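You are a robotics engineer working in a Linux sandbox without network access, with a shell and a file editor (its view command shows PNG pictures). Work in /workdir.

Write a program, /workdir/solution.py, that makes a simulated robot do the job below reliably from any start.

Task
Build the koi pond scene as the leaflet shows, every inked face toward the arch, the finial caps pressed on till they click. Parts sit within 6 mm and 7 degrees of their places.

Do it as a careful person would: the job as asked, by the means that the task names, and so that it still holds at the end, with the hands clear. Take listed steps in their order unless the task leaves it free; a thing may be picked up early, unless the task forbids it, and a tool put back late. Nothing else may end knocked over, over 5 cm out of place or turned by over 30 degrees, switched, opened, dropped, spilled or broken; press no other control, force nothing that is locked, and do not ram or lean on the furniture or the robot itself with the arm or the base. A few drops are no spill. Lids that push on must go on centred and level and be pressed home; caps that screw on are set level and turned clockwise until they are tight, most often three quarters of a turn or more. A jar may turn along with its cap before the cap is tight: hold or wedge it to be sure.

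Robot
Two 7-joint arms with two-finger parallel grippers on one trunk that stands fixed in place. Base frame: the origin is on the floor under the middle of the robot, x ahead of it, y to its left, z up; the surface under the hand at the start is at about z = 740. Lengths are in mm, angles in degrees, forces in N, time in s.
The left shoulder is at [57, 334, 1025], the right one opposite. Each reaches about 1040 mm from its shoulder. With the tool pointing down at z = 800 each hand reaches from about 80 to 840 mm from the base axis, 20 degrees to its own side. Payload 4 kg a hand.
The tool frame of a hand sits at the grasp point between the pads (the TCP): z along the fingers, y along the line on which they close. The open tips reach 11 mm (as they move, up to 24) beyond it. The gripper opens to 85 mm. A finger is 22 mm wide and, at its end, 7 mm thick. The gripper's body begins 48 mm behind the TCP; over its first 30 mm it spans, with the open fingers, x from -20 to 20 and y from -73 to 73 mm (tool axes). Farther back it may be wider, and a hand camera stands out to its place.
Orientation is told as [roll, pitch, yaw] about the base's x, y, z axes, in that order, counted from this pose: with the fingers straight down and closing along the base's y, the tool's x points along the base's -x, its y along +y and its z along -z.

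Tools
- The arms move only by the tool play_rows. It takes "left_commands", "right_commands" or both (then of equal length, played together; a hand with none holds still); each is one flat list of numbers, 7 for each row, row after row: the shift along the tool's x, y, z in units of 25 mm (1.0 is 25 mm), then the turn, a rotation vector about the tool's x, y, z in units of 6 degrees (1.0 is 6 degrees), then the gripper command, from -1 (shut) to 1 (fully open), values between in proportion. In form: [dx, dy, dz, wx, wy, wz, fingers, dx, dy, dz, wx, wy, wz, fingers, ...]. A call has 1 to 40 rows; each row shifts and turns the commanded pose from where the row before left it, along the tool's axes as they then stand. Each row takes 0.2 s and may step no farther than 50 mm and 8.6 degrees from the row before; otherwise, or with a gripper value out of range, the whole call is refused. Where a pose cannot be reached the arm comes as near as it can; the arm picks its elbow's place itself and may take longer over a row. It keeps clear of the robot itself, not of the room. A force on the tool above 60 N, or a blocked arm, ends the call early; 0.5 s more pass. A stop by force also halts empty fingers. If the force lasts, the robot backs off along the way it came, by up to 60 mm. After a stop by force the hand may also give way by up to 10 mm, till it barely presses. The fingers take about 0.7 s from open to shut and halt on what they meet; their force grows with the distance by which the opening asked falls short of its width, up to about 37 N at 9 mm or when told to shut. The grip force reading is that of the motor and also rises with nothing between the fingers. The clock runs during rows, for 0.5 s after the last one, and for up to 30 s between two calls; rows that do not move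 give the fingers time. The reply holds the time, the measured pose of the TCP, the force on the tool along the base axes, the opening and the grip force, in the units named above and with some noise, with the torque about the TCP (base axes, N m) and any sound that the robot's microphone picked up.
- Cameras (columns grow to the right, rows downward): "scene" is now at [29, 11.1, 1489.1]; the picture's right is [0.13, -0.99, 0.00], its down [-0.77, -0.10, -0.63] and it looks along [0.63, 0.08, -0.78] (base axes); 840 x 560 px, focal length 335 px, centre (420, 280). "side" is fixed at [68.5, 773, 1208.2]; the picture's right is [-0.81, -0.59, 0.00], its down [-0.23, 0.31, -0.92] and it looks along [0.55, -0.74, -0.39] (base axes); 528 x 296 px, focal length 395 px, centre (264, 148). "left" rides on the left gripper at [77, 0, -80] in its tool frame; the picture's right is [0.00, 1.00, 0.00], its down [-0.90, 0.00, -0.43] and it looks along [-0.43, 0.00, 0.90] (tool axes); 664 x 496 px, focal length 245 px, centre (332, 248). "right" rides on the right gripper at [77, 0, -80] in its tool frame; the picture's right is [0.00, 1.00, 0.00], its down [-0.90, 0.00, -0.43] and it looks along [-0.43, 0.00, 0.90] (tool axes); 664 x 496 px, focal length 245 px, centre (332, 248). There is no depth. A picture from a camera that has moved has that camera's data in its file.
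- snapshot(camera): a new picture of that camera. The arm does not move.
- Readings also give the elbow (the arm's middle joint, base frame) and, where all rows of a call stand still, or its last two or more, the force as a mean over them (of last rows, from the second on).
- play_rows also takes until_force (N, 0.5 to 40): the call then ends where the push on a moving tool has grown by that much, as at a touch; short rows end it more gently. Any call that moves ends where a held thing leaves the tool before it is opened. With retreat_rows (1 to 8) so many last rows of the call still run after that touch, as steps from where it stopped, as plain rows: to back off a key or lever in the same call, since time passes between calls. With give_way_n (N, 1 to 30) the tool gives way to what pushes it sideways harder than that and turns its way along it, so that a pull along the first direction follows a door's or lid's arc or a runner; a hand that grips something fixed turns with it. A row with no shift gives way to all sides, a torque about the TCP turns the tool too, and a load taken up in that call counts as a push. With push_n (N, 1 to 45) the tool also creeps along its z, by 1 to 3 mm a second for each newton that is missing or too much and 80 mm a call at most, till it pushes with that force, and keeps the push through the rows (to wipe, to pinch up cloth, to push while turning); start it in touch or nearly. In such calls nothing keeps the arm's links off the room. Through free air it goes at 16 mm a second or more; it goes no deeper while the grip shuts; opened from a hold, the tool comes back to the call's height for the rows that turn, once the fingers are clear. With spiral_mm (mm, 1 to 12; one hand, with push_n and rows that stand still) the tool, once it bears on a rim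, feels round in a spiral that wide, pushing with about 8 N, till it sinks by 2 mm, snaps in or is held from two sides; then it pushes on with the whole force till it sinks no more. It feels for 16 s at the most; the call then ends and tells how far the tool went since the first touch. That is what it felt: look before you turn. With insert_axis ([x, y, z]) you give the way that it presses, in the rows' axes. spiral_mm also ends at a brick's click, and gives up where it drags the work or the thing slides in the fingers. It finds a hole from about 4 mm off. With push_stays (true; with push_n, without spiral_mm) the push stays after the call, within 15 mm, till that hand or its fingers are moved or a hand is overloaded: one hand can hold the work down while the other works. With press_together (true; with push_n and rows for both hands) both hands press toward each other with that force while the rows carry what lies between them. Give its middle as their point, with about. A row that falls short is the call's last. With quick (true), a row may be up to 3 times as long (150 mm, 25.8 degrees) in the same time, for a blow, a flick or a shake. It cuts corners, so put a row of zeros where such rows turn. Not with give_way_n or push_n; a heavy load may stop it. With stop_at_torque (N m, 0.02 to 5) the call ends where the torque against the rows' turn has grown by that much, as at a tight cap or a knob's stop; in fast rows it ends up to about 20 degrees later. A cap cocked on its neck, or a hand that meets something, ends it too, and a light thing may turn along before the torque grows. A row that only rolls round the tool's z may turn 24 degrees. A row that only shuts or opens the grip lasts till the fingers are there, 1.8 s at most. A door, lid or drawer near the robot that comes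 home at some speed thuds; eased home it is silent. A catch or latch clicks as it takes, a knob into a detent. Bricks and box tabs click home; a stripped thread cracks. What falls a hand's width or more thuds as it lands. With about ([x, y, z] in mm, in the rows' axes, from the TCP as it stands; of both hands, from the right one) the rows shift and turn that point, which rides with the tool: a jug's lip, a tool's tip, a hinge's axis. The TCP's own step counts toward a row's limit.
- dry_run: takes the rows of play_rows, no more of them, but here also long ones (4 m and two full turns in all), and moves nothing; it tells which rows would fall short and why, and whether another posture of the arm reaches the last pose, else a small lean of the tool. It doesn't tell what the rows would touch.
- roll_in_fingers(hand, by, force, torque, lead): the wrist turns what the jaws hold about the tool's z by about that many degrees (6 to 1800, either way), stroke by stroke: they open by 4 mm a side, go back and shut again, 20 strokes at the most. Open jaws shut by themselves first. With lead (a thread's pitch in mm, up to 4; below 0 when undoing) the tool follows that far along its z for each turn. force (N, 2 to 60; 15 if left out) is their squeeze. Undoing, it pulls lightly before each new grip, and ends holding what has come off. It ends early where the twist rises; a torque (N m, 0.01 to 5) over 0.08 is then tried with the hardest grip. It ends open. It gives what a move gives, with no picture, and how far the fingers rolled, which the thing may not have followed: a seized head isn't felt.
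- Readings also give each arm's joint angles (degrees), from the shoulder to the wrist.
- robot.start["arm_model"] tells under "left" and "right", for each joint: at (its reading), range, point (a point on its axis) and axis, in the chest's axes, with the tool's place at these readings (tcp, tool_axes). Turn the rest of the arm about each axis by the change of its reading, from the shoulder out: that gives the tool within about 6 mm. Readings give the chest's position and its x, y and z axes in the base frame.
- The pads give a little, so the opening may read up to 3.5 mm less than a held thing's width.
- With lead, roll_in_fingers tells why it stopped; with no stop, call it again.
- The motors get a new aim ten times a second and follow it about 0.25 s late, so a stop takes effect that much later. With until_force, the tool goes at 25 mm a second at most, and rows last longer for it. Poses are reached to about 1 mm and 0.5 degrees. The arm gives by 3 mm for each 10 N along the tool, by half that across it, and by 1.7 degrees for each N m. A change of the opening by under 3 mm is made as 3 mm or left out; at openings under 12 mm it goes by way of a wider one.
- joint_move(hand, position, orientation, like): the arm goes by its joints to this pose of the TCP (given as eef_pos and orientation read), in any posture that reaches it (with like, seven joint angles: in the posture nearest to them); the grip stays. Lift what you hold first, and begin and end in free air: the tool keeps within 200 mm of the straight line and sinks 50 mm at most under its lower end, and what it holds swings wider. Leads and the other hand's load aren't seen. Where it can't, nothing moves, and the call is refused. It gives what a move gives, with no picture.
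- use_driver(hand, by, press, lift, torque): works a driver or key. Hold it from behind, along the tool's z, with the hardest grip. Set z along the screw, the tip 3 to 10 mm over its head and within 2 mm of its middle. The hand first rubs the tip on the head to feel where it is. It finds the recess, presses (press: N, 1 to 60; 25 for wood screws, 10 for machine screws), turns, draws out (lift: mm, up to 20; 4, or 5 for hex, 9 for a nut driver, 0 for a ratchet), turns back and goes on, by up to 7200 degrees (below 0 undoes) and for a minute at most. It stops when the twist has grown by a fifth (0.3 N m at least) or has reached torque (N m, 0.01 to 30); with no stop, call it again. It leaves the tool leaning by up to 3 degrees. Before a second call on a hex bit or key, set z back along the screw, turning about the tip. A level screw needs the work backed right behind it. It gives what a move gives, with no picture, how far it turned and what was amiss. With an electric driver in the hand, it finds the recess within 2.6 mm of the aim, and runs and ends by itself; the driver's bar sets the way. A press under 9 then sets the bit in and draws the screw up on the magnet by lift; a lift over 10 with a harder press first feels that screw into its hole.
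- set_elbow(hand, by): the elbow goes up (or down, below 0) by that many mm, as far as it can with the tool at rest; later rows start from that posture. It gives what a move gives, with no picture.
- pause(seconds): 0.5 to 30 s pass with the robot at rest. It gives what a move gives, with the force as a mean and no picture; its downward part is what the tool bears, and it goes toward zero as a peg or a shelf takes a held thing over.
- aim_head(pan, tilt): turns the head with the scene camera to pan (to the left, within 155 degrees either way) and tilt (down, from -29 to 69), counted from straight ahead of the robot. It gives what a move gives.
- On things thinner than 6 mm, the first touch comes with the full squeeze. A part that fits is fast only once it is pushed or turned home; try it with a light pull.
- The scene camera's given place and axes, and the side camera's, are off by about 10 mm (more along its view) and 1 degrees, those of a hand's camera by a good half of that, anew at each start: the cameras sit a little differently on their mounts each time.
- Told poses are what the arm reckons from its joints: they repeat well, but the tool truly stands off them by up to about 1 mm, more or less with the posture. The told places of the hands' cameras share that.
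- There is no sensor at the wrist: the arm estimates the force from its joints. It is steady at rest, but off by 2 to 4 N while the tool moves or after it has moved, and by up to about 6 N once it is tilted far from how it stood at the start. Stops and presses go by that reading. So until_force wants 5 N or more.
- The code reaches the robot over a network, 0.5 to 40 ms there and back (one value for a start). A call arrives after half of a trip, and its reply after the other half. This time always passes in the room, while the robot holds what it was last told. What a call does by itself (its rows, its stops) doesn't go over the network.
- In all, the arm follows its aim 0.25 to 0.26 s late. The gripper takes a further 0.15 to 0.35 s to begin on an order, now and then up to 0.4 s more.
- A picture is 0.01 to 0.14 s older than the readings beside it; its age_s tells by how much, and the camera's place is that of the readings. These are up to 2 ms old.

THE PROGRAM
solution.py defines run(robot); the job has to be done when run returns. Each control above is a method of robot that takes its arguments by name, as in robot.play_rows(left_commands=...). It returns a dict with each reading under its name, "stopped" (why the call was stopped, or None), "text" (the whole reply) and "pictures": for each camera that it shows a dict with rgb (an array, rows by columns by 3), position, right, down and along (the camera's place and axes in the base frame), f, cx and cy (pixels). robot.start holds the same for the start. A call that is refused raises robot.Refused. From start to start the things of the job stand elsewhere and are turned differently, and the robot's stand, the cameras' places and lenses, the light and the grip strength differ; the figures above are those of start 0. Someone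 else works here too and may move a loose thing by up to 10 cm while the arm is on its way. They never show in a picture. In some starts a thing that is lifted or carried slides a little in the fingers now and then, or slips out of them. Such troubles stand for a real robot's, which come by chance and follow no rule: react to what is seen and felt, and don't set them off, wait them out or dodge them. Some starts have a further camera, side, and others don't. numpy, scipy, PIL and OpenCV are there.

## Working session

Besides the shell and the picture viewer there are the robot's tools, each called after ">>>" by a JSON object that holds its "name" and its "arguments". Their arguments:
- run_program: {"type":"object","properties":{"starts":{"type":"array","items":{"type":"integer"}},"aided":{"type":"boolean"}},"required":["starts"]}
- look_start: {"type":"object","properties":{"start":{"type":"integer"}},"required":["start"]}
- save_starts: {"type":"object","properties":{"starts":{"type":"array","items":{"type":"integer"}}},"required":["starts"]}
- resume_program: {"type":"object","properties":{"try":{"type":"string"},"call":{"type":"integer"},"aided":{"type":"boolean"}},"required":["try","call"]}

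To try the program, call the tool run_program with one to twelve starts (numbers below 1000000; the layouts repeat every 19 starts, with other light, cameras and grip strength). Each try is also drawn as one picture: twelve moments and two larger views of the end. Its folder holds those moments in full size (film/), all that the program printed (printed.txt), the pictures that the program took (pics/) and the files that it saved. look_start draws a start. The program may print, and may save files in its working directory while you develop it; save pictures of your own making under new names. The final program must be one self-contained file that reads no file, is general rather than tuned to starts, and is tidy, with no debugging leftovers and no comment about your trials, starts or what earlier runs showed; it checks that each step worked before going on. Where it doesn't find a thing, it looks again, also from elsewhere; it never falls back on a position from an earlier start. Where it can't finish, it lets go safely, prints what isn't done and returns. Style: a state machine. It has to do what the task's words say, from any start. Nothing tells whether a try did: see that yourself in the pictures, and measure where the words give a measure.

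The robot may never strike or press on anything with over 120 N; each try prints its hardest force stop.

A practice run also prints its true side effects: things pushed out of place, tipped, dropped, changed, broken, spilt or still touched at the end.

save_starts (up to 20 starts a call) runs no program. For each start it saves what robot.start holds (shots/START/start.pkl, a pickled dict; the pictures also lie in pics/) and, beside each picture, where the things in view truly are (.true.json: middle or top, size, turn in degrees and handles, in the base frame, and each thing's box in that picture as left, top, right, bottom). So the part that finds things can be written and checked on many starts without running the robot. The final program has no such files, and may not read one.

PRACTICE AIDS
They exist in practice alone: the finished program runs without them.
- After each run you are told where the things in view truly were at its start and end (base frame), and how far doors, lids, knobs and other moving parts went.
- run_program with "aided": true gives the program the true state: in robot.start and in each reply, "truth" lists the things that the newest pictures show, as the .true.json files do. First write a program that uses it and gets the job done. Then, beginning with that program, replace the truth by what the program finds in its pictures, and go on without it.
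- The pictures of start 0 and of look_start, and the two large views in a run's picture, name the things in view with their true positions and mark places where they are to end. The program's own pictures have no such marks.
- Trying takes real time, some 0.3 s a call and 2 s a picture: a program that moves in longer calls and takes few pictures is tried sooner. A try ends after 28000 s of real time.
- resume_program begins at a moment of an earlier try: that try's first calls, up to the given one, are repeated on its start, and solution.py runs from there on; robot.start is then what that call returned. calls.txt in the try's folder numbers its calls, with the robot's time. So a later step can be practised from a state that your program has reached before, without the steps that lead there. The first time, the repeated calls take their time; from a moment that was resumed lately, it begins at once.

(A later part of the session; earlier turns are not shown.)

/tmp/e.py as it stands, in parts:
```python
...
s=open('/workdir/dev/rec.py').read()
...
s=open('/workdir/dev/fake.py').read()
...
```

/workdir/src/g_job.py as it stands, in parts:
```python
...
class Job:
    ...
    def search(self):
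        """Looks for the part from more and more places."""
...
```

```bash
cd /workdir; grep -v "  look\|grip\|until_force" runs/020_start22/notes.txt | cut -c1-175 | awk 'NR>22' | head -150
```

```text
  70   77.1     match blue wave 1 0.81 [ 24.89 254.81  -3.     0.     0.     0.  ]
  70   77.1     match sky 1 0.63 [ 85.51 254.92  -3.     0.     0.     0.  ]
  80   91.2 LOCATE left reed  real 129
  84   95.6     match reed 1 0.62 [  84.04 -334.92   -3.      0.      0.     -0.16]
  84   95.6 PLAN left reed  real 136
  84   95.6   plan right usual w 3.0 off 0 tips [ 0.  0. 58.] z [ 0.    0.66 -0.75] part [  84.04 -334.92   -3.      0.      0.     -0.16]
  84   95.6 PICK left reed  real 136
  90  106.9 CONSIDER left reed  real 156
  90  106.9   about 0
  90  106.9 CARRY left reed [  26.7  -395.06   18.65   -0.16    0.25   -0.3 ] real 156
  94  112.1     play_rows right {} stopped in row 6 (right hand): the held thing left the tool; the commanded pose is now the ['heard: thud'] F [-0.7, -0.7, -0.7] op 0.0 z 937
  94  112.1 RECOVER left reed the left reed slipped out  real 168
  94  112.1 LOCATE left reed  real 168
 111  129.9     seek reed 4 0.66 [  59.14 -263.4     9.91    0.31   10.93   -2.75] low 16.4 real 206
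 111  129.9 PLAN left reed  real 206
 111  129.9   plan right faces w 3.0 off 6.5 tips [ -0.     9.33 100.07] z [-0.14  0.51 -0.85] part [  59.14 -263.4     9.91    0.31   10.93   -2.75]
 111  129.9 PICK left reed  real 211
 119  157.4 RECOVER left reed the fingers missed the left reed  real 243
 119  157.4 LOCATE left reed  real 243
 139  179.2     seek reed 4 0.61 [  57.84 -263.05   11.04    0.38   19.03  -33.27] low 17.3 real 285
 139  179.2 PLAN left reed  real 285
 139  179.2   plan right faces w 3.0 off 6.5 tips [-0.   -8.52 28.2 ] z [ 0.16  0.66 -0.73] part [  57.84 -263.05   11.04    0.38   19.03  -33.27]
 139  179.2 PICK left reed  real 294
 141  179.2     no route right [  46.22 -311.86   87.27] slack 177
 146  214.2     joint_move right {} None [] F [0.7, 0.1, -1.3] op 85.2 z 1089.0 q [ -73    6  -45  110  -43   64 -109]
 152  223.5 CONSIDER left reed [  -3.65 -320.18   34.39    0.48   18.82  -32.89] real 350
 152  223.5   about 0
 152  223.5 CARRY left reed [  -3.65 -320.18   34.39    0.48   18.82  -32.89] real 350
 156  230.4 ALIGN left reed [-0.31  0.68 27.97  0.11 -0.31 -0.15] real 363
 162  236.3     match reed 1 0.65 [56.83 59.7  26.73 -1.5  -0.29 -0.16]
 162  236.3   gauge slide [-0.   -0.69 -1.38 -1.63  0.   -0.  ] at [-0.17 -0.3  26.73 -1.5  -0.29 -0.16]
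 162  236.3 INSERT left reed [-0.17 -0.3  26.73 -1.5  -0.29 -0.16] real 375
 166  241.1     match reed 1 0.70 [56.88 60.13  1.9   0.42 -0.    0.33]
 166  241.1   gauge slide [ 0.   -0.79 -0.84 -1.51  0.   -0.  ] at [-0.12  0.13  1.9   0.42 -0.    0.33]
 166  241.1 RELEASE left reed [-0.12  0.13  1.9   0.42 -0.    0.33] real 386
 168  243.9 CHECK left reed  real 391
 170  245.0     match reed 1 0.64 [57.   59.9   0.14  0.11  0.    0.  ]
 170  245.0     match reed 1 0.64 [57.   59.9   0.2   0.12  0.    0.  ]
 170  245.0 LOCATE right reed  real 393
 176  254.6     match reed 1 0.72 [  83.99 -174.72   -3.      0.      0.     -0.15]
 176  254.6 PLAN right reed  real 406
 176  254.6   plan right usual w 3.0 off 0 tips [ 0.  0. 62.] z [ 0.    0.28 -0.96] part [  83.99 -174.72   -3.      0.      0.     -0.15]
 176  254.6 PICK right reed  real 406
 178  254.6     no route right [  83.97 -181.33  104.07] slack 41
 182  257.7     no route right [  83.97 -181.33  104.07] slack 41
 185  271.6     joint_move right {} None [] F [-0.7, 1.0, -1.7] op 84.8 z 1088.2 q [-44   3 -30  98 -12  70  58]
 192  286.8 CONSIDER right reed [  27.07 -114.3    18.67   -0.18   -0.14   -0.06] real 457
 192  286.8   about 0
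 192  286.8 CARRY right reed [  27.07 -114.3    18.67   -0.18   -0.14   -0.06] real 457
 196  291.8 ALIGN right reed [-0.47 -0.26 26.63 -0.19 -0.42 -0.04] real 467
 202  297.6     match reed 1 0.67 [ 56.78 -61.24  27.99  -0.24  -0.39  -0.02]
 202  297.6   gauge slide [-0.   -0.72  0.64 -0.15  0.    0.  ] at [-0.22 -1.24 27.99 -0.24 -0.39 -0.02]
 202  297.6 INSERT right reed [-0.22 -1.24 27.99 -0.24 -0.39 -0.02] real 480
 209  304.3     match reed 1 0.66 [ 56.89 -59.71  -0.5    0.38  -0.01  -0.01]
 209  304.3   gauge slide [-0.   -0.39 -1.11  0.07  0.    0.  ] at [-0.11  0.29 -0.5   0.38 -0.01 -0.01]
 209  304.3 RELEASE right reed [-0.11  0.29 -0.5   0.38 -0.01 -0.01] real 493
 211  307.0 CHECK right reed  real 497
 213  308.0     match reed 1 0.68 [ 57.   -59.75  -0.81  -0.03  -0.     0.  ]
 213  308.0     match reed 1 0.66 [ 57.   -59.76   0.09   0.01   0.     0.  ]
 213  308.0 LOCATE sky  real 499
 218  313.6     match sky 1 0.59 [ 85.23 254.85  -3.     0.     0.    -0.2 ]
 218  313.6 PLAN sky  real 505
 218  313.6   plan left usual w 3.0 off 0 tips [ 0.  8. 98.] z [-0.   -0.34 -0.94] part [ 85.23 254.85  -3.     0.     0.    -0.2 ]
 218  313.6 PICK sky  real 505
 225  325.3 CONSIDER sky [ 10.06 256.14  19.35   0.26  -0.31  -0.16] real 522
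 225  325.3   about 0
 225  325.3 CARRY sky [ 10.06 256.14  19.35   0.26  -0.31  -0.16] real 522
 232  337.2 ALIGN sky [ 1.48  0.04 27.14  0.19 -0.2   0.31] real 543
 239  345.7     match sky 1 0.72 [77.26 -0.02 27.27 -0.08 -0.18  0.3 ]
 239  345.7   gauge slide [ 0.   -0.35  0.16 -0.28  0.   -0.  ] at [ 1.26 -0.02 27.27 -0.08 -0.18  0.3 ]
 239  345.7 INSERT sky [ 1.26 -0.02 27.27 -0.08 -0.18  0.3 ] real 562
 243  350.4     match sky 1 0.77 [76.29 -0.11  0.52 -0.13 -0.09 -0.24]
 243  350.4   gauge slide [ 0.   -0.56 -0.09 -0.34  0.   -0.  ] at [ 0.29 -0.11  0.52 -0.13 -0.09 -0.24]
 243  350.4 RELEASE sky [ 0.29 -0.11  0.52 -0.13 -0.09 -0.24] real 573
 245  353.2 CHECK sky  real 581
 247  354.2     match sky 1 0.77 [76.   -0.24  0.54 -0.24  0.    0.  ]
 247  354.2     match sky 1 0.40 [76.   -0.34  2.54 -0.26 -0.    0.  ]
 247  354.2 LOCATE blue wave  real 583
 255  364.3     match blue wave 1 0.86 [ 25.18 254.84  -3.     0.     0.     0.01]
 255  364.3 PLAN blue wave  real 596
 255  364.3   plan left usual w 3.0 off 0 tips [ 0. 75. 35.] z [ 0.   -0.74 -0.67] part [ 25.18 254.84  -3.     0.     0.     0.01]
 255  364.3 PICK blue wave  real 596
 261  374.4 CONSIDER blue wave [-13.07 254.86  18.54   0.24  -0.2   -0.21] real 609
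 261  374.4   about 0
 261  374.4 CARRY blue wave [-13.07 254.86  18.54   0.24  -0.2   -0.21] real 609
 267  385.7 ALIGN blue wave [-0.64 -0.36 26.68  0.07 -0.11 -0.08] real 633
 273  391.9     match blue wave 1 0.78 [37.45 -0.23 26.23  0.09 -0.08 -0.14]
 273  391.9   gauge slide [ 0.   -0.07 -0.41 -0.1  -0.    0.  ] at [-0.55 -0.23 26.23  0.09 -0.08 -0.14]
 273  391.9 INSERT blue wave [-0.55 -0.23 26.23  0.09 -0.08 -0.14] real 648
 277  396.4     match blue wave 1 0.85 [38.5  -0.17  1.58 -0.08 -0.15 -0.07]
 277  396.4   gauge slide [ 0.   -0.3  -0.36 -0.28 -0.    0.  ] at [ 0.5  -0.17  1.58 -0.08 -0.15 -0.07]
 277  396.4 RELEASE blue wave [ 0.5  -0.17  1.58 -0.08 -0.15 -0.07] real 659
 279  399.3 CHECK blue wave  real 664
 281  400.3     match blue wave 1 0.85 [38.    0.05 -0.08 -0.02 -0.    0.  ]
 281  400.3     match blue wave 1 0.43 [38.    0.12  4.42  0.07 -0.    0.  ]
 281  400.3 LOCATE orange koi  real 667
 285  404.1     match orange koi 1 0.66 [  10.25 -335.11   -3.      0.      0.     -0.  ]
 285  404.1 PLAN orange koi  real 679
 285  404.1   plan right usual w 3.0 off 0 tips [ 0.  0. 66.] z [-0.    0.47 -0.88] part [  10.25 -335.11   -3.      0.      0.     -0.  ]
 285  404.1 PICK orange koi  real 679
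 291  413.5 CONSIDER orange koi [ -10.68 -367.61   18.65   -0.07    0.22    0.12] real 702
 291  413.5   about 0
 291  413.5 CARRY orange koi [ -10.68 -367.61   18.65   -0.07    0.22    0.12] real 702
 298  427.1 ALIGN orange koi [-1.24 -0.17 28.35 -0.1  -0.03  0.18] real 743
 305  435.0     match orange koi 1 0.79 [18.09 32.48 27.89 -0.03 -0.03  0.16]
 305  435.0   gauge slide [-0.    0.1   0.12  0.07  0.    0.  ] at [-0.91  0.48 27.89 -0.03 -0.03  0.16]
 305  435.0 INSERT orange koi [-0.91  0.48 27.89 -0.03 -0.03  0.16] real 759
 309  439.7     match orange koi 1 0.81 [18.91 32.43  1.01  0.23  0.06 -0.19]
 309  439.7   gauge slide [-0.    0.16 -0.17  0.33 -0.    0.  ] at [-0.09  0.43  1.01  0.23  0.06 -0.19]
 309  439.7 RELEASE orange koi [-0.09  0.43  1.01  0.23  0.06 -0.19] real 771
 311  442.6 CHECK orange koi  real 775
 313  443.6     match orange koi 1 0.80 [19.   32.27 -0.05 -0.02 -0.    0.  ]
 313  443.6     match orange koi 1 0.75 [19.   32.22  1.29 -0.14 -0.    0.  ]
 313  443.6 LOCATE white koi  real 777
 320  453.2     match white koi 1 0.75 [   9.98 -165.11   -3.      0.      0.      0.03]
 320  453.2 PLAN white koi  real 790
 320  453.2   plan right usual w 3.0 off 0 tips [ 0.  0. 66.] z [-0.    0.28 -0.96] part [   9.98 -165.11   -3.      0.      0.      0.03]
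 320  453.2 PICK white koi  real 790
 326  461.7 CONSIDER white koi [  -9.28 -133.54   18.8     0.01    0.05    0.2 ] real 805
 326  461.7   about 0
 326  461.7 CARRY white koi [  -9.28 -133.54   18.8     0.01    0.05    0.2 ] real 805
 330  465.2 ALIGN white koi [ 0.05  0.24 27.82  0.1   0.05  0.2 ] real 812
 336  469.2     match white koi 1 0.88 [ 18.95 -32.04  28.38  -0.03   0.04   0.22]
 336  469.2   gauge slide [-0.   -0.03  0.37 -0.04 -0.   -0.  ] at [-0.05 -0.04 28.38 -0.03  0.04  0.22]
 336  469.2 INSERT white koi [-0.05 -0.04 28.38 -0.03  0.04  0.22] real 821
 340  473.8     match white koi 1 0.85 [ 19.   -31.34   1.95   0.     0.04  -0.28]
 340  473.8   gauge slide [-0.    0.41  0.22 -0.1  -0.   -0.  ] at [-0.    0.66  1.95  0.    0.04 -0.28]
 340  473.8 RELEASE white koi [-0.    0.66  1.95  0.    0.04 -0.28] real 832
 342  476.6 CHECK white koi  real 837
 344  477.6     match white koi 1 0.87 [ 19.   -31.13  -0.07   0.2   -0.     0.  ]
 344  477.6     match white koi 1 0.87 [ 19.   -31.27   0.06   0.03   0.    -0.  ]
 344  477.6 LOCATE teal wave  real 839
 348  481.0     match teal wave 1 0.88 [-34.48 254.62  -3.     0.     0.     0.01]
 348  481.0 PLAN teal wave  real 844
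 348  481.0   plan left usual w 3.0 off 0 tips [ 0. 70. 28.] z [ 0.   -0.81 -0.59] part [-34.48 254.62  -3.     0.     0.     0.01]
 348  481.0 PICK teal wave  real 844
 354  491.0 CONSIDER teal wave [-33.88 254.94  18.83  -0.26  -0.21   0.61] real 862
 354  491.0   about 0
 354  491.0 CARRY teal wave [-33.88 254.94  18.83  -0.26  -0.21   0.61] real 862
 357  496.9 ALIGN teal wave [ 0.63 -0.04 28.07 -0.13 -0.07  0.25] real 877
 367  509.0     match teal wave 1 0.82 [ 0.85  0.54 28.65 -0.05 -0.13  0.37]
 367  509.0   gauge slide [ 0.    0.34  0.12 -0.03 -0.    0.  ] at [ 0.85  0.54 28.65 -0.05 -0.13  0.37]
 367  509.0 INSERT teal wave [ 0.85  0.54 28.65 -0.05 -0.13  0.37] real 906
 375  516.6     match teal wave 1 0.83 [ 0.75 -0.4   0.4  -0.05 -0.13 -0.13]
 375  516.6   gauge slide [ 0.    0.1  -0.33 -0.03  0.   -0.  ] at [ 0.75 -0.4   0.4  -0.05 -0.13 -0.13]
 375  516.6 RELEASE teal wave [ 0.75 -0.4   0.4  -0.05 -0.13 -0.13] real 921
 377  519.5 CHECK teal wave  real 925
 379  520.5     match teal wave 1 0.82 [ 0.   -0.34  0.28 -0.05  0.   -0.  ]
 379  520.5     match teal wave 1 0.36 [-0.   -0.19  6.22  0.22 -0.   -0.  ]
 379  520.5 LOCATE yellow koi  real 926
```

View /workdir/runs/020_start22/film.png

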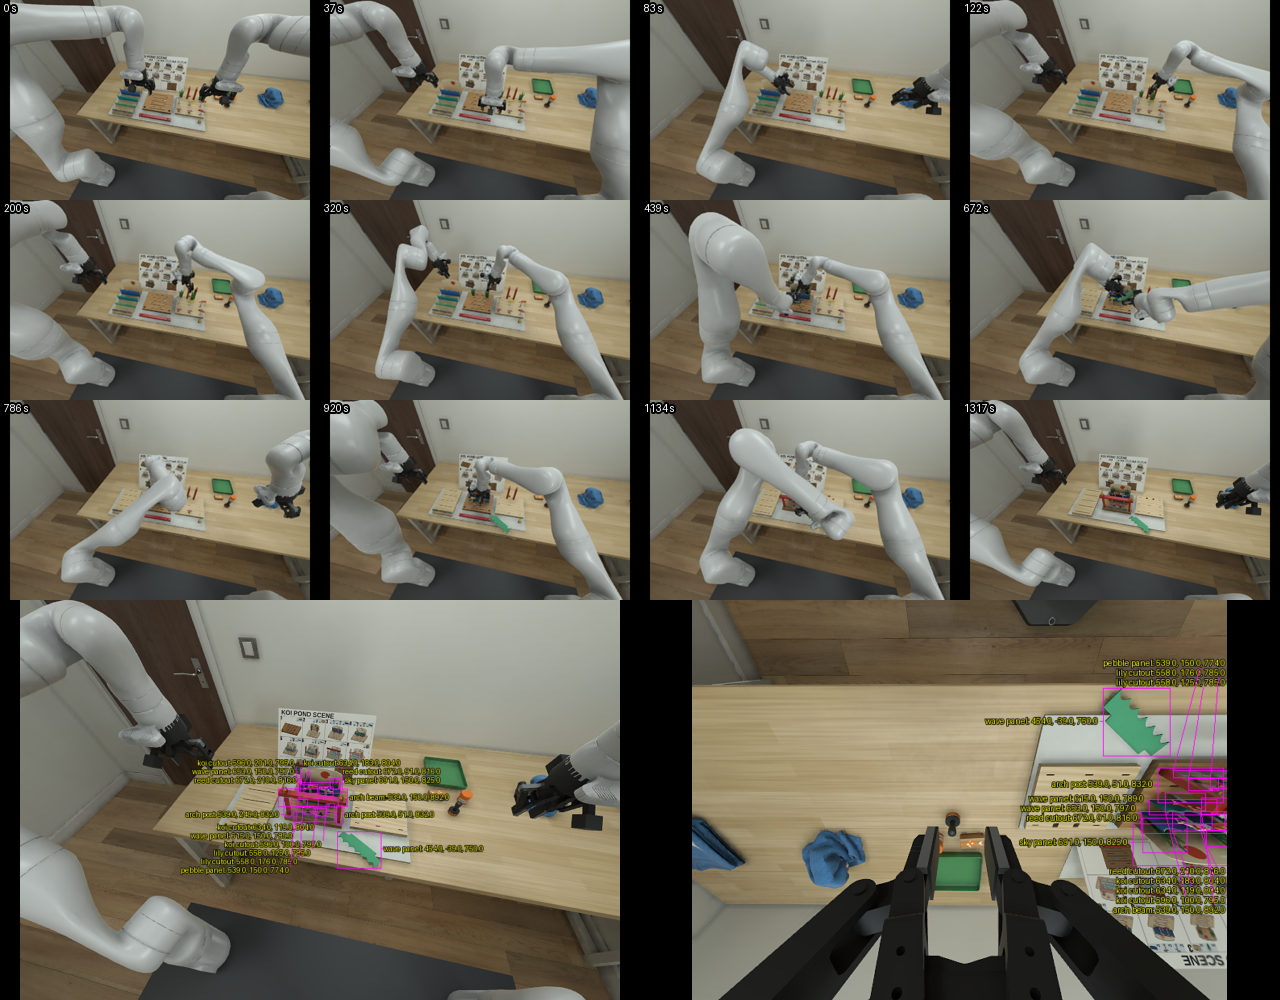

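```bash
cd /workdir; cat > dev/nl.py <<'E'
"""compact notes: nl.py run [from call] [to call] [flags]"""
import sys,re,glob
f=glob.glob('/workdir/runs/'+sys.argv[1]+'*/notes.txt')[0]; a,b=(int(x) for x in (sys.argv[2:4]+['0','99999'][len(sys.argv[2:4]):])); fl=sys.argv[4] if len(sys.argv)>4 else ''
def num(m): return ' '.join('%g'%round(float(x),1 if abs(float(x))<10 else 0) for x in m.group(1).split()).replace('-0 ','0 ').join('[]')
out=[]
for l in open(f):
    w=l.split()
    if not w or not w[0].isdigit(): out.append('\n'+l.rstrip()); continue
    if not a<=int(w[0])<=b: continue
    t=' '.join(w[2:]); t=re.sub(r' ?real \d+','',t); t=re.sub(r'\[([-\d\. e+]+)\]',num,t)
    if w[2]=='look':
        if 'l' in fl: out.append(' | '+' '.join(w[3:7]))
    elif w[2]=='about' or w[2]=='gauge' and 'g' not in fl: continue
    elif w[2]=='play_rows':
        if 'f' in fl or 'thud' in t or 'left the' in t or 'until_force' not in t or 'pop' in t: out.append(' | '+t.split(' q [')[0][10:].replace('the commanded pose is now the','')[:170])
    elif w[2]=='joint_move': out.append(' | SWING '+w[3])
    elif w[2]=='grip':
        if 'f' in fl: out.append(' | '+t)
    elif w[2].isupper():
        k=w[2]
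        out.append('\n%s %s'%(w[0],t.split(' [')[0]) if k in('LOCATE','RECOVER','SEARCH','PRESENT') else ' | %s@%s'%(k,w[0]))
    elif w[2]=='match' and 'm' not in fl: out.append(' '+re.search(r' (\d\.\d\d) ',t).group(1))
    else: out.append(' | '+t)
print(''.join(out))
E
python dev/nl.py 020_start22 430 2000 | cut -c1-900
```

```text
 | ALIGN@430 0.85 | INSERT@436 0.82 | RELEASE@441 | CHECK@443 0.84 0.43
445 LOCATE green wave 0.67 | PLAN@449 | plan left usual w 3.0 off 0 tips [0 0 21] z [0 0 -1] part [-95 255 -3 0 0 -0] | PICK@449 | CONSIDER@455 | CARRY@455 | ALIGN@463 | no route right [-150 0 118] slack 185 | no route right [-164 0 101] slack 211 | no route right [-146 29 118] slack 114 | no route right [-146 -29 118] slack 220 | no route right [-176 0 133] slack 192 | SWING right | no route right [-150 0 118] slack 185 | no route right [-164 0 101] slack 211 | no route right [-146 29 118] slack 114 | no route right [-146 -29 118] slack 220 | no route right [-176 0 133] slack 192
486 RECOVER green wave the free hand cannot see the seat | CONSIDER@486 | CARRY@486 | ALIGN@489 | no route right [-150 0 118] slack 185 | no route right [-164 0 101] slack 211 | no route right [-146 29 118] slack 114 | no route right [-146 -29 118] slack 220 | no route right [-176 0 133] slack 192 | SWING right | no route right [-150 0 118] slack 185 | no route right [-164 0 101] slack 211 | no route right [-146 29 118] slack 114 | no route right [-146 -29 118] slack 220 | no route right [-176 0 133] slack 192
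512 RECOVER green wave the free hand cannot see the seat
512 PRESENT green wave | no route right [-154 -59 277] slack 127 | no route right [-170 -56 263] slack 160 | no route right [-167 -26 297] slack 70 | no route right [-184 -18 279] slack 88 | no route right [-176 -55 297] slack 125 | SWING right | no route right [-154 -59 277] slack 127 | no route right [-170 -56 263] slack 160 | no route right [-167 -26 297] slack 70 | no route right [-184 -18 279] slack 88 | no route right [-176 -55 297] slack 125
545 RECOVER green wave the free hand cannot see the green wave | CONSIDER@545 | CARRY@545 | ALIGN@548 | no route right [-150 0 118] slack 185 | no route right [-136 0 90] slack 202 | no route right [-164 0 101] slack 211 | no route right [-134 0 132] slack 152 | no route right [-146 29 118] slack 114 | SWING right | no route right [-150 0 118] slack 185 | no route right [-136 0 90] slack 202 | no route right [-164 0 101] slack 211 | no route right [-134 0 132] slack 152 | no route right [-146 29 118] slack 114
571 RECOVER green wave the free hand cannot see the seat
571 PRESENT green wave | no route right [-153 -60 277] slack 128 | no route right [-170 -57 263] slack 160 | no route right [-167 -26 296] slack 70 | no route right [-184 -18 279] slack 88 | no route right [-176 -56 296] slack 125 | SWING right | no route right [-153 -60 277] slack 128 | no route right [-170 -57 263] slack 160 | no route right [-167 -26 296] slack 70 | no route right [-184 -18 279] slack 88 | no route right [-176 -56 296] slack 125
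603 RECOVER green wave the free hand cannot see the green wave | CONSIDER@603 | CARRY@603 | ALIGN@606 | no route right [-150 0 118] slack 185 | no route right [-136 0 90] slack 202 | no route right [-164 0 101] slack 211 | no route right [-134 0 132] slack 152 | no route right [-146 29 118] slack 114 | SWING right | no route right [-150 0 118] slack 185 | no route right [-136 0 90] slack 202 | no route right [-164 0 101] slack 211 | no route right [-134 0 132] slack 152 | no route right [-146 29 118] slack 114
629 RECOVER green wave the free hand cannot see the seat
629 PRESENT green wave | no route right [-153 -59 337] slack 95 | no route right [-170 -56 323] slack 130 | no route right [-167 -26 357] slack 39 | no route right [-184 -18 339] slack 60 | no route right [-176 -55 357] slack 91 | SWING right | no route right [-153 -59 337] slack 95 | no route right [-170 -56 323] slack 130 | no route right [-167 -26 357] slack 39 | no route right [-184 -18 339] slack 60 | no route right [-176 -55 357] slack 91
659 RECOVER green wave the free hand cannot see the green wave | CONSIDER@659 | CARRY@659 | ALIGN@662 | no route right [-150 0 118] slack 185 | no route right [-136 0 90] slack 202 | no route right [-164 0 101] slack 211 | no route right [-134 0 132] slack 152 | no route right [-146 29 118] slack 114 | SWING right | no route right [-150 0 118] slack 185 | no route right [-136 0 90] slack 202 | no route right [-164 0 101] slack 211 | no route right [-134 0 132] slack 152 | no route right [-146 29 118] slack 114
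685 RECOVER green wave the free hand cannot see the seat | SET_DOWN@685
694 LOCATE left lily 0.69 | PLAN@701 | plan right usual w 3.0 off 0 tips [0 0 27] z [0 0.1 -1] part [-65 -250 -3 0 0 -0.1] | PICK@701 | right {} stopped in row 4 (right hand): the held thing left the tool;  [] F [0.3, 0.0, -0.7] op 0.0 z 838.1
707 RECOVER left lily the left lily slipped out
707 LOCATE left lily | seek lily 4 0.54 [-65 -250 -2.8 0.2 0.4 -0] low 3.7 | PLAN@724 | plan right usual w 3.0 off 0 tips [0 0 27] z [0 0.1 -1] part [-65 -250 -2.8 0.2 0.4 -0] | PICK@724 | CONSIDER@730 | CARRY@730 | ALIGN@734 0.67 | INSERT@741 0.58 | RELEASE@748 | CHECK@750 0.69 0.69
752 LOCATE right lily 0.70 | PLAN@760 | plan right usual w 3.0 off 0 tips [0 0 27] z [0 0.1 -1] part [-65 -170 -3 0 0 -0.1] | PICK@760 | CONSIDER@766 | CARRY@766 | ALIGN@772 0.62 | INSERT@778 0.44 0.45 | RELEASE@782 | CHECK@784 0.64 0.64
786 LOCATE pebbles 0.72 | PLAN@790 | plan left usual w 3.0 off 0 tips [0 62 9] z [0 -0.4 -0.9] part [-155 255 -3 0 0 0.1] | PICK@790 | CONSIDER@796 | CARRY@796 | ALIGN@803 | no route right [-162 0 101] slack 193 | no route right [-188 0 116] slack 200 | no route right [-174 0 88] slack 216 0.62 | INSERT@816 0.54 | RELEASE@822 | CHECK@824 0.60 0.24
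826 LOCATE left post 0.81 | PLAN@831 | plan right usual w 14.0 off 0 tips [0 0 80] z [0 0.3 -0.9] part [85 -282 -3 0 0 -0.2] | PICK@831 | CONSIDER@838 | CARRY@838 | ALIGN@846 0.87 | INSERT@853 | RELEASE@857 | CHECK@859 0.82 0.78
861 LOCATE right post 0.82 | PLAN@868 | plan right usual w 14.0 off 0 tips [0 0 80] z [0 0.1 -1] part [85 -228 -3 0 0 -0.1] | PICK@868 | CONSIDER@875 | CARRY@875 | ALIGN@879 0.76 | INSERT@885 | RELEASE@888 | CHECK@890 0.76 0.76
892 LOCATE beam | seek beam 2 0.70 [-146 -0.5 -21 0 0 -0] low -1.0 | PLAN@903 | plan right usual w 22.0 off 0 tips [0 0 4.4] z [0 0.2 -1] part [-146 -0.5 -21 0 0 -0] | PICK@903 0.83 | CONSIDER@915 | CARRY@915 | ALIGN@919 | no route left [-191 -81 199] slack 188 | no route left [-198 -86 179] slack 182 | no route left [-167 -64 192] slack 181 | no route left [-214 -97 207] slack 197 | no route left [-208 -48 199] slack 97 | SWING left 0.88 | INSERT@945 0.75 | RELEASE@950 | CHECK@952 0.85 0.85
954 LOCATE left cap | seek cap 2 0.76 [-119 -337 -9.7 -90 53 90] low 0.6 | PLAN@965 | plan right usual w 19.4 off 0 tips [4.4 0 12] z [0.2 -0.3 -0.9] part [-119 -337 -9.7 -90 53 90] | PICK@965 0.89 | CONSIDER@975 | CARRY@975 | FEEL@979 | PRESS@983 | RELEASE@985 | CHECK@987 0.47 0.46
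989 LOCATE right cap | no route right [97 -254 122] slack 11 | no route right [99 -283 89] slack 85 | no route right [109 -268 65] slack 76 | no route right [88 -298 112] slack 93 | no route right [91 -294 83] slack 128 | no route right [107 -271 93] slack 40 | SWING right | seek cap 2 0.85 [134 -243 -19 102 40 -102] low -9.0 | PLAN@1013 | plan right aside w 19.4 off 0 tips [3.5 0 -5] z [0.4 0.2 -0.9] part [134 -243 -19 102 40 -102] | PICK@1013 0.79 | CONSIDER@1021 | SET_DOWN@1021
1028 LOCATE right cap | seek cap 2 0.78 [-125 -281 -11 -97 46 97] low -0.3 | PLAN@1038 | plan right usual w 19.4 off 0 tips [7.4 0 13] z [0 -0.1 -1] part [-125 -281 -11 -97 46 97] | PICK@1038 | no route right [-134 -270 66] slack 216 | SWING right 0.90 | CONSIDER@1051 | CARRY@1051 | FEEL@1055 | PRESS@1059 | RELEASE@1061 | CHECK@1063 0.53 0.51 | FINISH@1065
```

```bash
cd /workdir; python dev/nl.py 020_start30 0 2000 | cut -c1-700
```

```text
 | FIND_BASE@0 | SWING left | SWING right | SURVEY@8 0.64 0.61 0.65 0.64 0.71 0.58 0.74 0.65 0.58 0.38 0.47 | seek beam 1 0.66 [-146 0.3 -21 0 0 0.1] low -0.6 | seek cap 1 0.80 [-173 -318 -11 7.4 90 -7.4] low -0.6 | seek cap 1 0.53 [-82 115 -11 93 50 -93] low -0.6 | seek cap 1 0.86 [140 -213 -10 125 5.3 -125] low 0.1 0.54 0.93 0.68 0.85 0.86 0.67
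84 LOCATE left reed 0.45 | PLAN@88 | plan right usual w 3.0 off 0 tips [0 0 58] z [0 0.4 -0.9] part [84 -335 -3 0 0 0.1] | PICK@88 | CONSIDER@94 | CARRY@94 | no route right [57 50 107] slack 96 | SWING right | ALIGN@104 0.55 | INSERT@110 0.47 0.46 | RELEASE@116 | CHECK@118 0.58 0.58
120 LOCATE right reed 0.59 | PLAN@127 | plan right usual w 3.0 off 0 tips [0 0 62] z [0 0.1 -1] part [84 -175 -3 0 0 0.1] | PICK@127 | CONSIDER@134 | CARRY@134 | ALIGN@138 0.40 0.40
145 RECOVER right reed the right reed is not seen in the fingers | CONSIDER@145 | CARRY@145 | ALIGN@152 0.46 0.46 | INSERT@159 0.21 0.23
167 RECOVER right reed the right reed is not seen in the fingers
167 PRESENT right reed | seek reed 2 0.61 [-60 -3.2 139 79 -0.4 -1.6] low 148.6 | HAND_OVER@181 | CONSIDER@191
191 PRESENT right reed | seek reed 2 0.55 [-59 -46 160 3.1 0 0.7] low 166.1 | HAND_OVER@202 | CONSIDER@212 | CARRY@212 | ALIGN@215 0.48 0.48 | INSERT@222 0.36 0.35
226 RECOVER right reed the right reed is not seen in the fingers | CONSIDER@226 | CARRY@226 | ALIGN@229 0.45 0.45 | INSERT@233 0.39 0.39
237 RECOVER right reed the right reed is not seen in the fingers
237 PRESENT right reed | no route left [-146 -92 337] slack 175 | no route left [-161 -99 322] slack 196 | seek reed 2 0.14 [44 16 148 -14 -84 142] low 155.9
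256 RECOVER right reed the right reed is not seen in the fingers | CONSIDER@256 | CARRY@256 | ALIGN@259 0.48 0.48 | INSERT@267 0.39 0.39
274 RECOVER right reed the right reed is not seen in the fingers
274 PRESENT right reed | no route right [-60 -87 156] slack 131
285 RECOVER right reed the right reed cannot be held out | CONSIDER@285 | CARRY@285 | right {} stopped in row 10 (right hand): the held thing left the tool; the commanded pose is now th [] F [-1.5, -0.8, 1.9] op 0.0 z 935.0
288 RECOVER right reed the right reed slipped out
288 LOCATE sky 0.79 | PLAN@292 | plan left usual w 3.0 off 0 tips [0 8 98] z [0 -0.3 -0.9] part [85 255 -3 0 0 0.1] | PICK@292 | CONSIDER@299 | CARRY@299 | ALIGN@303 0.45 0.45 | INSERT@311 | ALIGN@314 0.56 | INSERT@318 | ALIGN@322 0.53 | INSERT@326 0.53 | RELEASE@332 | CHECK@334 0.55 0.22
336 LOCATE blue wave 0.87 | PLAN@344 | plan left usual w 3.0 off 0 tips [0 75 35] z [0 -0.9 -0.5] part [25 255 -3 0 0 0.1] | PICK@344 | CONSIDER@350 | CARRY@350 | ALIGN@356 0.59 | INSERT@362 0.77 | RELEASE@367 | CHECK@369 0.78 0.33
371 LOCATE orange koi 0.70 | PLAN@375 | plan right usual w 3.0 off 0 tips [0 0 66] z [0 0.2 -1] part [11 -335 -3 0 0 0.1] | PICK@375 | CONSIDER@381 | CARRY@381 | ALIGN@388 0.76 | INSERT@395 0.77 | RELEASE@400 | CHECK@402 0.81 0.54
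404 LOCATE white koi 0.73 | PLAN@412 | plan right usual w 3.0 off 0 tips [0 0 66] z [0 0.1 -1] part [11 -165 -3 0 0 0.3] | PICK@412 | CONSIDER@418 | CARRY@418 | ALIGN@422 0.67 | INSERT@429 0.74 | RELEASE@437 | CHECK@439 0.81 0.81
441 LOCATE teal wave | no route left [-92 255 123] slack 37 | no route left [-70 255 102] slack 46 | no route left [-76 255 130] slack 95 | no route left [-113 255 144] slack 31 | no route left [-90 269 123] slack 47 | no route left [-92 255 123] slack 37 | no route left [-70 255 102] slack 46 | no route left [-76 255 130] slack 95 | no route left [-113 255 144] slack 31 | no route left [-90 269 123] slack 47 | SWING left 0.85 | PLAN@472 | plan left usual w 3.0 off 0 tips [0 70 28] z [0 -0.8 -0.6] part [-35 255 -3 0 0 0.1] | PICK@472 | CONSIDER@478 | CARRY@478 | ALIGN@482 0.69 | INSERT@489 0.75 | RELEASE@493 | CHECK@495 0.77 0.29
497 LOCATE yellow koi 0.67 | PLAN@501 | plan right usual w 3.0 off 0 tips [0 0 48] z [0 0.2 -1] part [11 -250 -3 0 0 0.1] | PICK@501
507 RECOVER yellow koi the yellow koi slipped out
507 LOCATE yellow koi | right {} stopped in row 1 (right hand): the held thing left the tool;  [] F [-2.0, -0.5, 0.0] op 0.0 z 857.4 | no route right [-30 -307 160] slack 174 | no route right [-19 -292 137] slack 176 | no route right [-40 -322 184] slack 174 | no route right [-41 -323 149] slack 127 | no route right [-18 -289 169] slack 224 | no route right [-30 -307 160] slack 174 | no route right [-19 -292 137] slack 176 | no route right [-40 -322 184] slack 174 | no route right [-41 -323 149] slack 127 | no route right [-18 -289 169] slack 224 | no route right [-214 -480 320] slack 222 | no route right [-199 -480 320] slack 211 | no route right [-185 -480 320] slack 196 | no route right [
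603 LOCATE red koi 0.80 | PLAN@611 | plan right usual w 3.0 off 0 tips [0 0 48] z [0 0.1 -1] part [-64 -335 -3 0 0 0.2] | PICK@611 | right {} stopped in row 4 (right hand): the held thing left the tool;  [] F [-2.3, 0.2, -1.3] op 0.0 z 859.3
617 RECOVER red koi the red koi slipped out
617 LOCATE red koi | seek red koi 4 0.66 [-64 -335 -3.2 0.1 0 0.2] low 3.3 | PLAN@634 | plan right usual w 3.0 off 0 tips [0 0 48] z [0 0.1 -1] part [-64 -335 -3.2 0.1 0 0.2] | PICK@634 | CONSIDER@640 | CARRY@640 | ALIGN@647 0.82 | INSERT@653 0.70 | RELEASE@658 | CHECK@660 0.81 0.40
662 LOCATE green wave | no route left [-136 254 122] slack 40 | no route left [-118 254 98] slack 44 | no route left [-154 254 146] slack 39 | no route left [-134 265 122] slack 46 0.72 | PLAN@674 | plan left usual w 3.0 off 0 tips [0 0 21] z [0 0 -1] part [-95 255 -3 0 0 0.2] | PICK@674 | CONSIDER@680 | CARRY@680 | ALIGN@688 0.52 0.52 | INSERT@695 0.45 0.44 | RELEASE@700 | CHECK@702 0.47 0.35
704 LOCATE left lily 0.66 | PLAN@708 | plan right usual w 3.0 off 0 tips [0 0 27] z [0 0.1 -1] part [-64 -250 -3 0 0 0.1] | PICK@708 | CONSIDER@714 | CARRY@714 | ALIGN@721 0.44 0.44 | INSERT@728 0.39 0.39
733 RECOVER left lily the left lily is not seen in the fingers | CONSIDER@733 | CARRY@733 | ALIGN@736 0.50 0.50 | INSERT@740 0.39 0.39
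744 RECOVER left lily the left lily is not seen in the fingers
744 PRESENT left lily | seek lily 2 0.69 [-61 -35 212 -0.3 132 -121] low 207.9 | HAND_OVER@758 | no route left [-61 -35 286] slack 137 | SWING left | CONSIDER@770
770 PRESENT left lily | no route right [-127 -20 317] slack 116 | no route right [-106 -30 298] slack 126 | no route right [-148 -10 337] slack 104 | no route right [-140 -14 306] slack 130 | no route right [-113 -26 326] slack 100 | SWING right | seek lily 2 0.69 [-60 -46 194 -0.3 -15 179] low 200.0 | HAND_OVER@792 | no route right [-60 -59 312] slack 110 | SWING right | CONSIDER@804 | CARRY@804 | no route right [-57 18 86] slack 114 | SWING right | SWING right
808 RECOVER left lily the left lily slipped out
808 LOCATE left lily | seek lily 4 0.15 [-134 -327 44 151 -16 52] low 29.5 | seek lily 4 0.16 [-138 -324 75 94 -31 37] low 74.3
825 SEARCH left lily | no route right [-351 -567 154] slack 37 | no route right [-344 -548 166] slack 19 | no route right [-373 -556 154] slack 11 | no route right [-372 -554 189] slack 25 | no route right [-386 -573 174] slack 38 | SWING right | no route right [-488 -522 109] slack 23 | no route right [-342 -442 208] slack 19 | no route right [-359 -365 221] slack 37 | no route right [-328 -359 174] slack 32 | no route right [-369 -404 235] slack 30 | no route right [-326 -382 189] slack 21 | SWING right | seek lily 4 0.19 [-209 -365 25 -44 -89 147] low 33.3 | seek lily 4 0.12 [-210 -435 71 -108 26 -65] low 66.6 | seek lily 4 0.70 [-77 -279 3.2 141 12 -84] low 1.5 | PLAN@890 | plan left edg
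905 PRESENT left lily | no route right [-16 -145 226] slack 162 | no route right [-28 -120 216] slack 171 | no route right [-3.8 -171 236] slack 151 | no route right [-12 -154 211] slack 165 | no route right [-21 -135 240] slack 155 | SWING right | seek lily 2 0.42 [-69 -49 135 -28 21 -83] low 140.2
927 RECOVER left lily the left lily is not seen in the fingers
927 PRESENT left lily | seek lily 2 0.53 [-65 -49 135 -18 19 -82] low 140.0 | HAND_OVER@939 | CONSIDER@948 | CARRY@948 | ALIGN@951 | no route left [-178 -6.5 104] slack 43 | no route left [-190 -9.7 136] slack 62 | no route left [-205 -14 115] slack 47 0.53 | INSERT@964 0.42 0.41
972 RECOVER left lily the left lily is not seen in the fingers | CONSIDER@972 | CARRY@972 | ALIGN@975 | no route left [-178 -6.5 104] slack 43 | no route left [-190 -9.7 136] slack 63 | no route left [-205 -14 115] slack 47 | no route left [-173 -5 154] slack 88 | no route left [-189 -9.4 86] slack 38 | SWING left | no route left [-178 -6.5 104] slack 43 | no route left [-190 -9.7 136] slack 63 | no route left [-205 -14 115] slack 47 | no route left [-173 -5 154] slack 88 | no route left [-189 -9.4 86] slack 38
1000 RECOVER left lily the free hand cannot see the seat
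1000 PRESENT left lily | no route right [-60 -90 216] slack 129 | SWING right | seek lily 2 0.74 [-60 -35 217 -2 147 -103] low 207.1 | HAND_OVER@1020 | CONSIDER@1029
1029 PRESENT left lily | seek lily 2 0.62 [-59 -37 202 1.2 82 -159] low 208.8 | HAND_OVER@1042 | CONSIDER@1051 | CARRY@1051 | no route right [-57 13 84] slack 193
1059 RECOVER left lily there is no way to the seat of the left lily | CONSIDER@1059 | CARRY@1059 | no route right [-57 13 84] slack 193
1065 RECOVER left lily there is no way to the seat of the left lily | SET_DOWN@1065
1070 LOCATE right lily 0.61 | PLAN@1075 | plan right usual w 3.0 off 0 tips [0 0 27] z [0 0.1 -1] part [-64 -170 -3 0 0 0] | PICK@1075 | no route right [-64 -172 70] slack 206 | SWING right | CONSIDER@1086 | CARRY@1086 | ALIGN@1090 0.58 | INSERT@1097 0.28 0.28
1103 RECOVER right lily the right lily is not seen in the fingers | CONSIDER@1103 | CARRY@1103 | ALIGN@1107 0.54 | INSERT@1111 0.26 0.26
1115 RECOVER right lily the right lily is not seen in the fingers
1115 PRESENT right lily | seek lily 2 0.62 [-62 -34 206 80 -1.9 0.9] low 210.0 | HAND_OVER@1128 | no route left [-63 -17 267] slack 199 | SWING left | CONSIDER@1140
1140 PRESENT right lily | seek lily 2 0.70 [-59 -44 193 10 -0.4 0.2] low 198.8 | HAND_OVER@1151 | no route right [-60 -72 308] slack 121 | SWING right | CONSIDER@1163 | CARRY@1163 | ALIGN@1166 | no route left [-169 -26 121] slack 37 | no route left [-165 -55 121] slack 105 | no route left [-155 -26 93] slack 13 | no route left [-178 -59 104] slack 93 | no route left [-195 -26 136] slack 34 | SWING left 0.47 0.47 | INSERT@1184 0.39 0.39
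1188 RECOVER right lily the right lily is not seen in the fingers | CONSIDER@1188 | CARRY@1188 | ALIGN@1191 0.52 0.52 | INSERT@1195 0.48 0.48 | RELEASE@1200 | CHECK@1202 0.57 0.59
1204 LOCATE pebbles 0.91 | PLAN@1210 | plan left usual w 3.0 off 0 tips [0 62 9] z [0 -0.4 -0.9] part [-155 255 -3 0 0 0.1] | PICK@1210 | CONSIDER@1216 | CARRY@1216 | ALIGN@1223 | no route right [-162 0 101] slack 191 | no route right [-188 0 116] slack 189 | no route right [-174 0 88] slack 175 0.56 | INSERT@1236 0.65 | RELEASE@1242 | CHECK@1244 0.63 0.43
1246 LOCATE left post 0.67 | PLAN@1252 | plan right usual w 14.0 off 0 tips [0 0 80] z [0 0.2 -1] part [89 -282 -3 0 0 0] | PICK@1252 | no route right [89 -287 122] slack 157 | no route right [89 -287 122] slack 157 | SWING right | CONSIDER@1268 | CARRY@1268 | ALIGN@1273 0.73 | INSERT@1280 | RELEASE@1282 | CHECK@1284 0.71 0.70
1286 LOCATE right post 0.41 0.40 | seek post 4 0.42 [86 -228 -3 -0.2 0.1 98] low 3.4 | seek post 4 0.23 [86 -227 38 0.5 -0.4 -175] low 44.3
1313 SEARCH right post | seek post 4 0.39 [87 -229 -2.8 -0.8 0.8 174] low 3.6 | seek post 4 0.23 [86 -227 37 0.3 -0.3 -174] low 43.3 | seek post 4 0.40 [112 -227 -6.4 0.2 -3.5 -4] low -0.3 | seek post 4 0.32 [132 -227 64 53 -38 -97] low 69.0 | seek post 4 0.70 [87 -229 -5.4 -1.2 0.2 98] low 0.9 | PLAN@1363 | plan right usual w 14.0 off 0 tips [0 0 80] z [0 0.1 -1] part [87 -229 -5.4 -0.9 -0.6 8.4] | PICK@1363 0.47
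1374 RECOVER right post the fingers missed the right post
1374 LOCATE right post | seek post 4 0.47 [86 -228 -3 -0.1 -0.1 6.8] low 3.5 | PLAN@1394 | plan right usual w 14.0 off 0 tips [0 0 80] z [0 0.1 -1] part [86 -228 -3 -0.1 -0.1 6.8] | PICK@1394 0.46
1405 RECOVER right post the fingers missed the right post
1405 LOCATE right post | seek post 4 0.62 [85 -227 -3.1 -0.3 0.4 -88] low 3.3 | PLAN@1423 | plan right usual w 14.0 off 0 tips [0 0 80] z [-0.1 0 -1] part [85 -227 -3.1 0.4 0.3 92] | PICK@1423 0.46 | CONSIDER@1433 | CARRY@1433 | ALIGN@1437 0.63 | INSERT@1443 | RELEASE@1446 | CHECK@1448 0.48 0.48
1450 LOCATE beam | seek beam 2 0.79 [-146 0 -21 0 0 0.2] low -0.8 | PLAN@1463 | plan right usual w 22.0 off 0 tips [0 0 2.5] z [0 0 -1] part [-146 0 -21 0 0 0.2] | PICK@1463 0.95 | CONSIDER@1471 | CARRY@1471 | ALIGN@1475 0.73 | INSERT@1485 0.70 | RELEASE@1492 | CHECK@1494 0.79 0.61
1496 LOCATE left cap | seek cap 2 0.80 [-173 -319 -9.9 6.6 90 -6.6] low 0.4 | PLAN@1508 | plan left usual w 19.4 off 0 tips [5.9 0 13] z [-0.2 0 -1] part [-173 -319 -9.9 6.6 90 -6.6] | PICK@1508 | no route left [-155 -321 68] slack 52 | SWING left 0.88 | CONSIDER@1521 | CARRY@1521 | FEEL@1525 | PRESS@1530 | RELEASE@1532 | CHECK@1534 0.60 0.43
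1536 LOCATE right cap | seek cap 2 0.80 [137 -212 -28 0 0 2] low -8.4 | PLAN@1544 | plan right usual w 19.4 off 0 tips [-1.8 0 6.7] z [-0.2 0.4 -0.9] part [137 -212 -28 0 0 122] | PICK@1544 0.82 | CONSIDER@1553 | CARRY@1553 | FEEL@1560 | PRESS@1564 | RELEASE@1566 | CHECK@1568 0.49 0.48 | FINISH@1570
```

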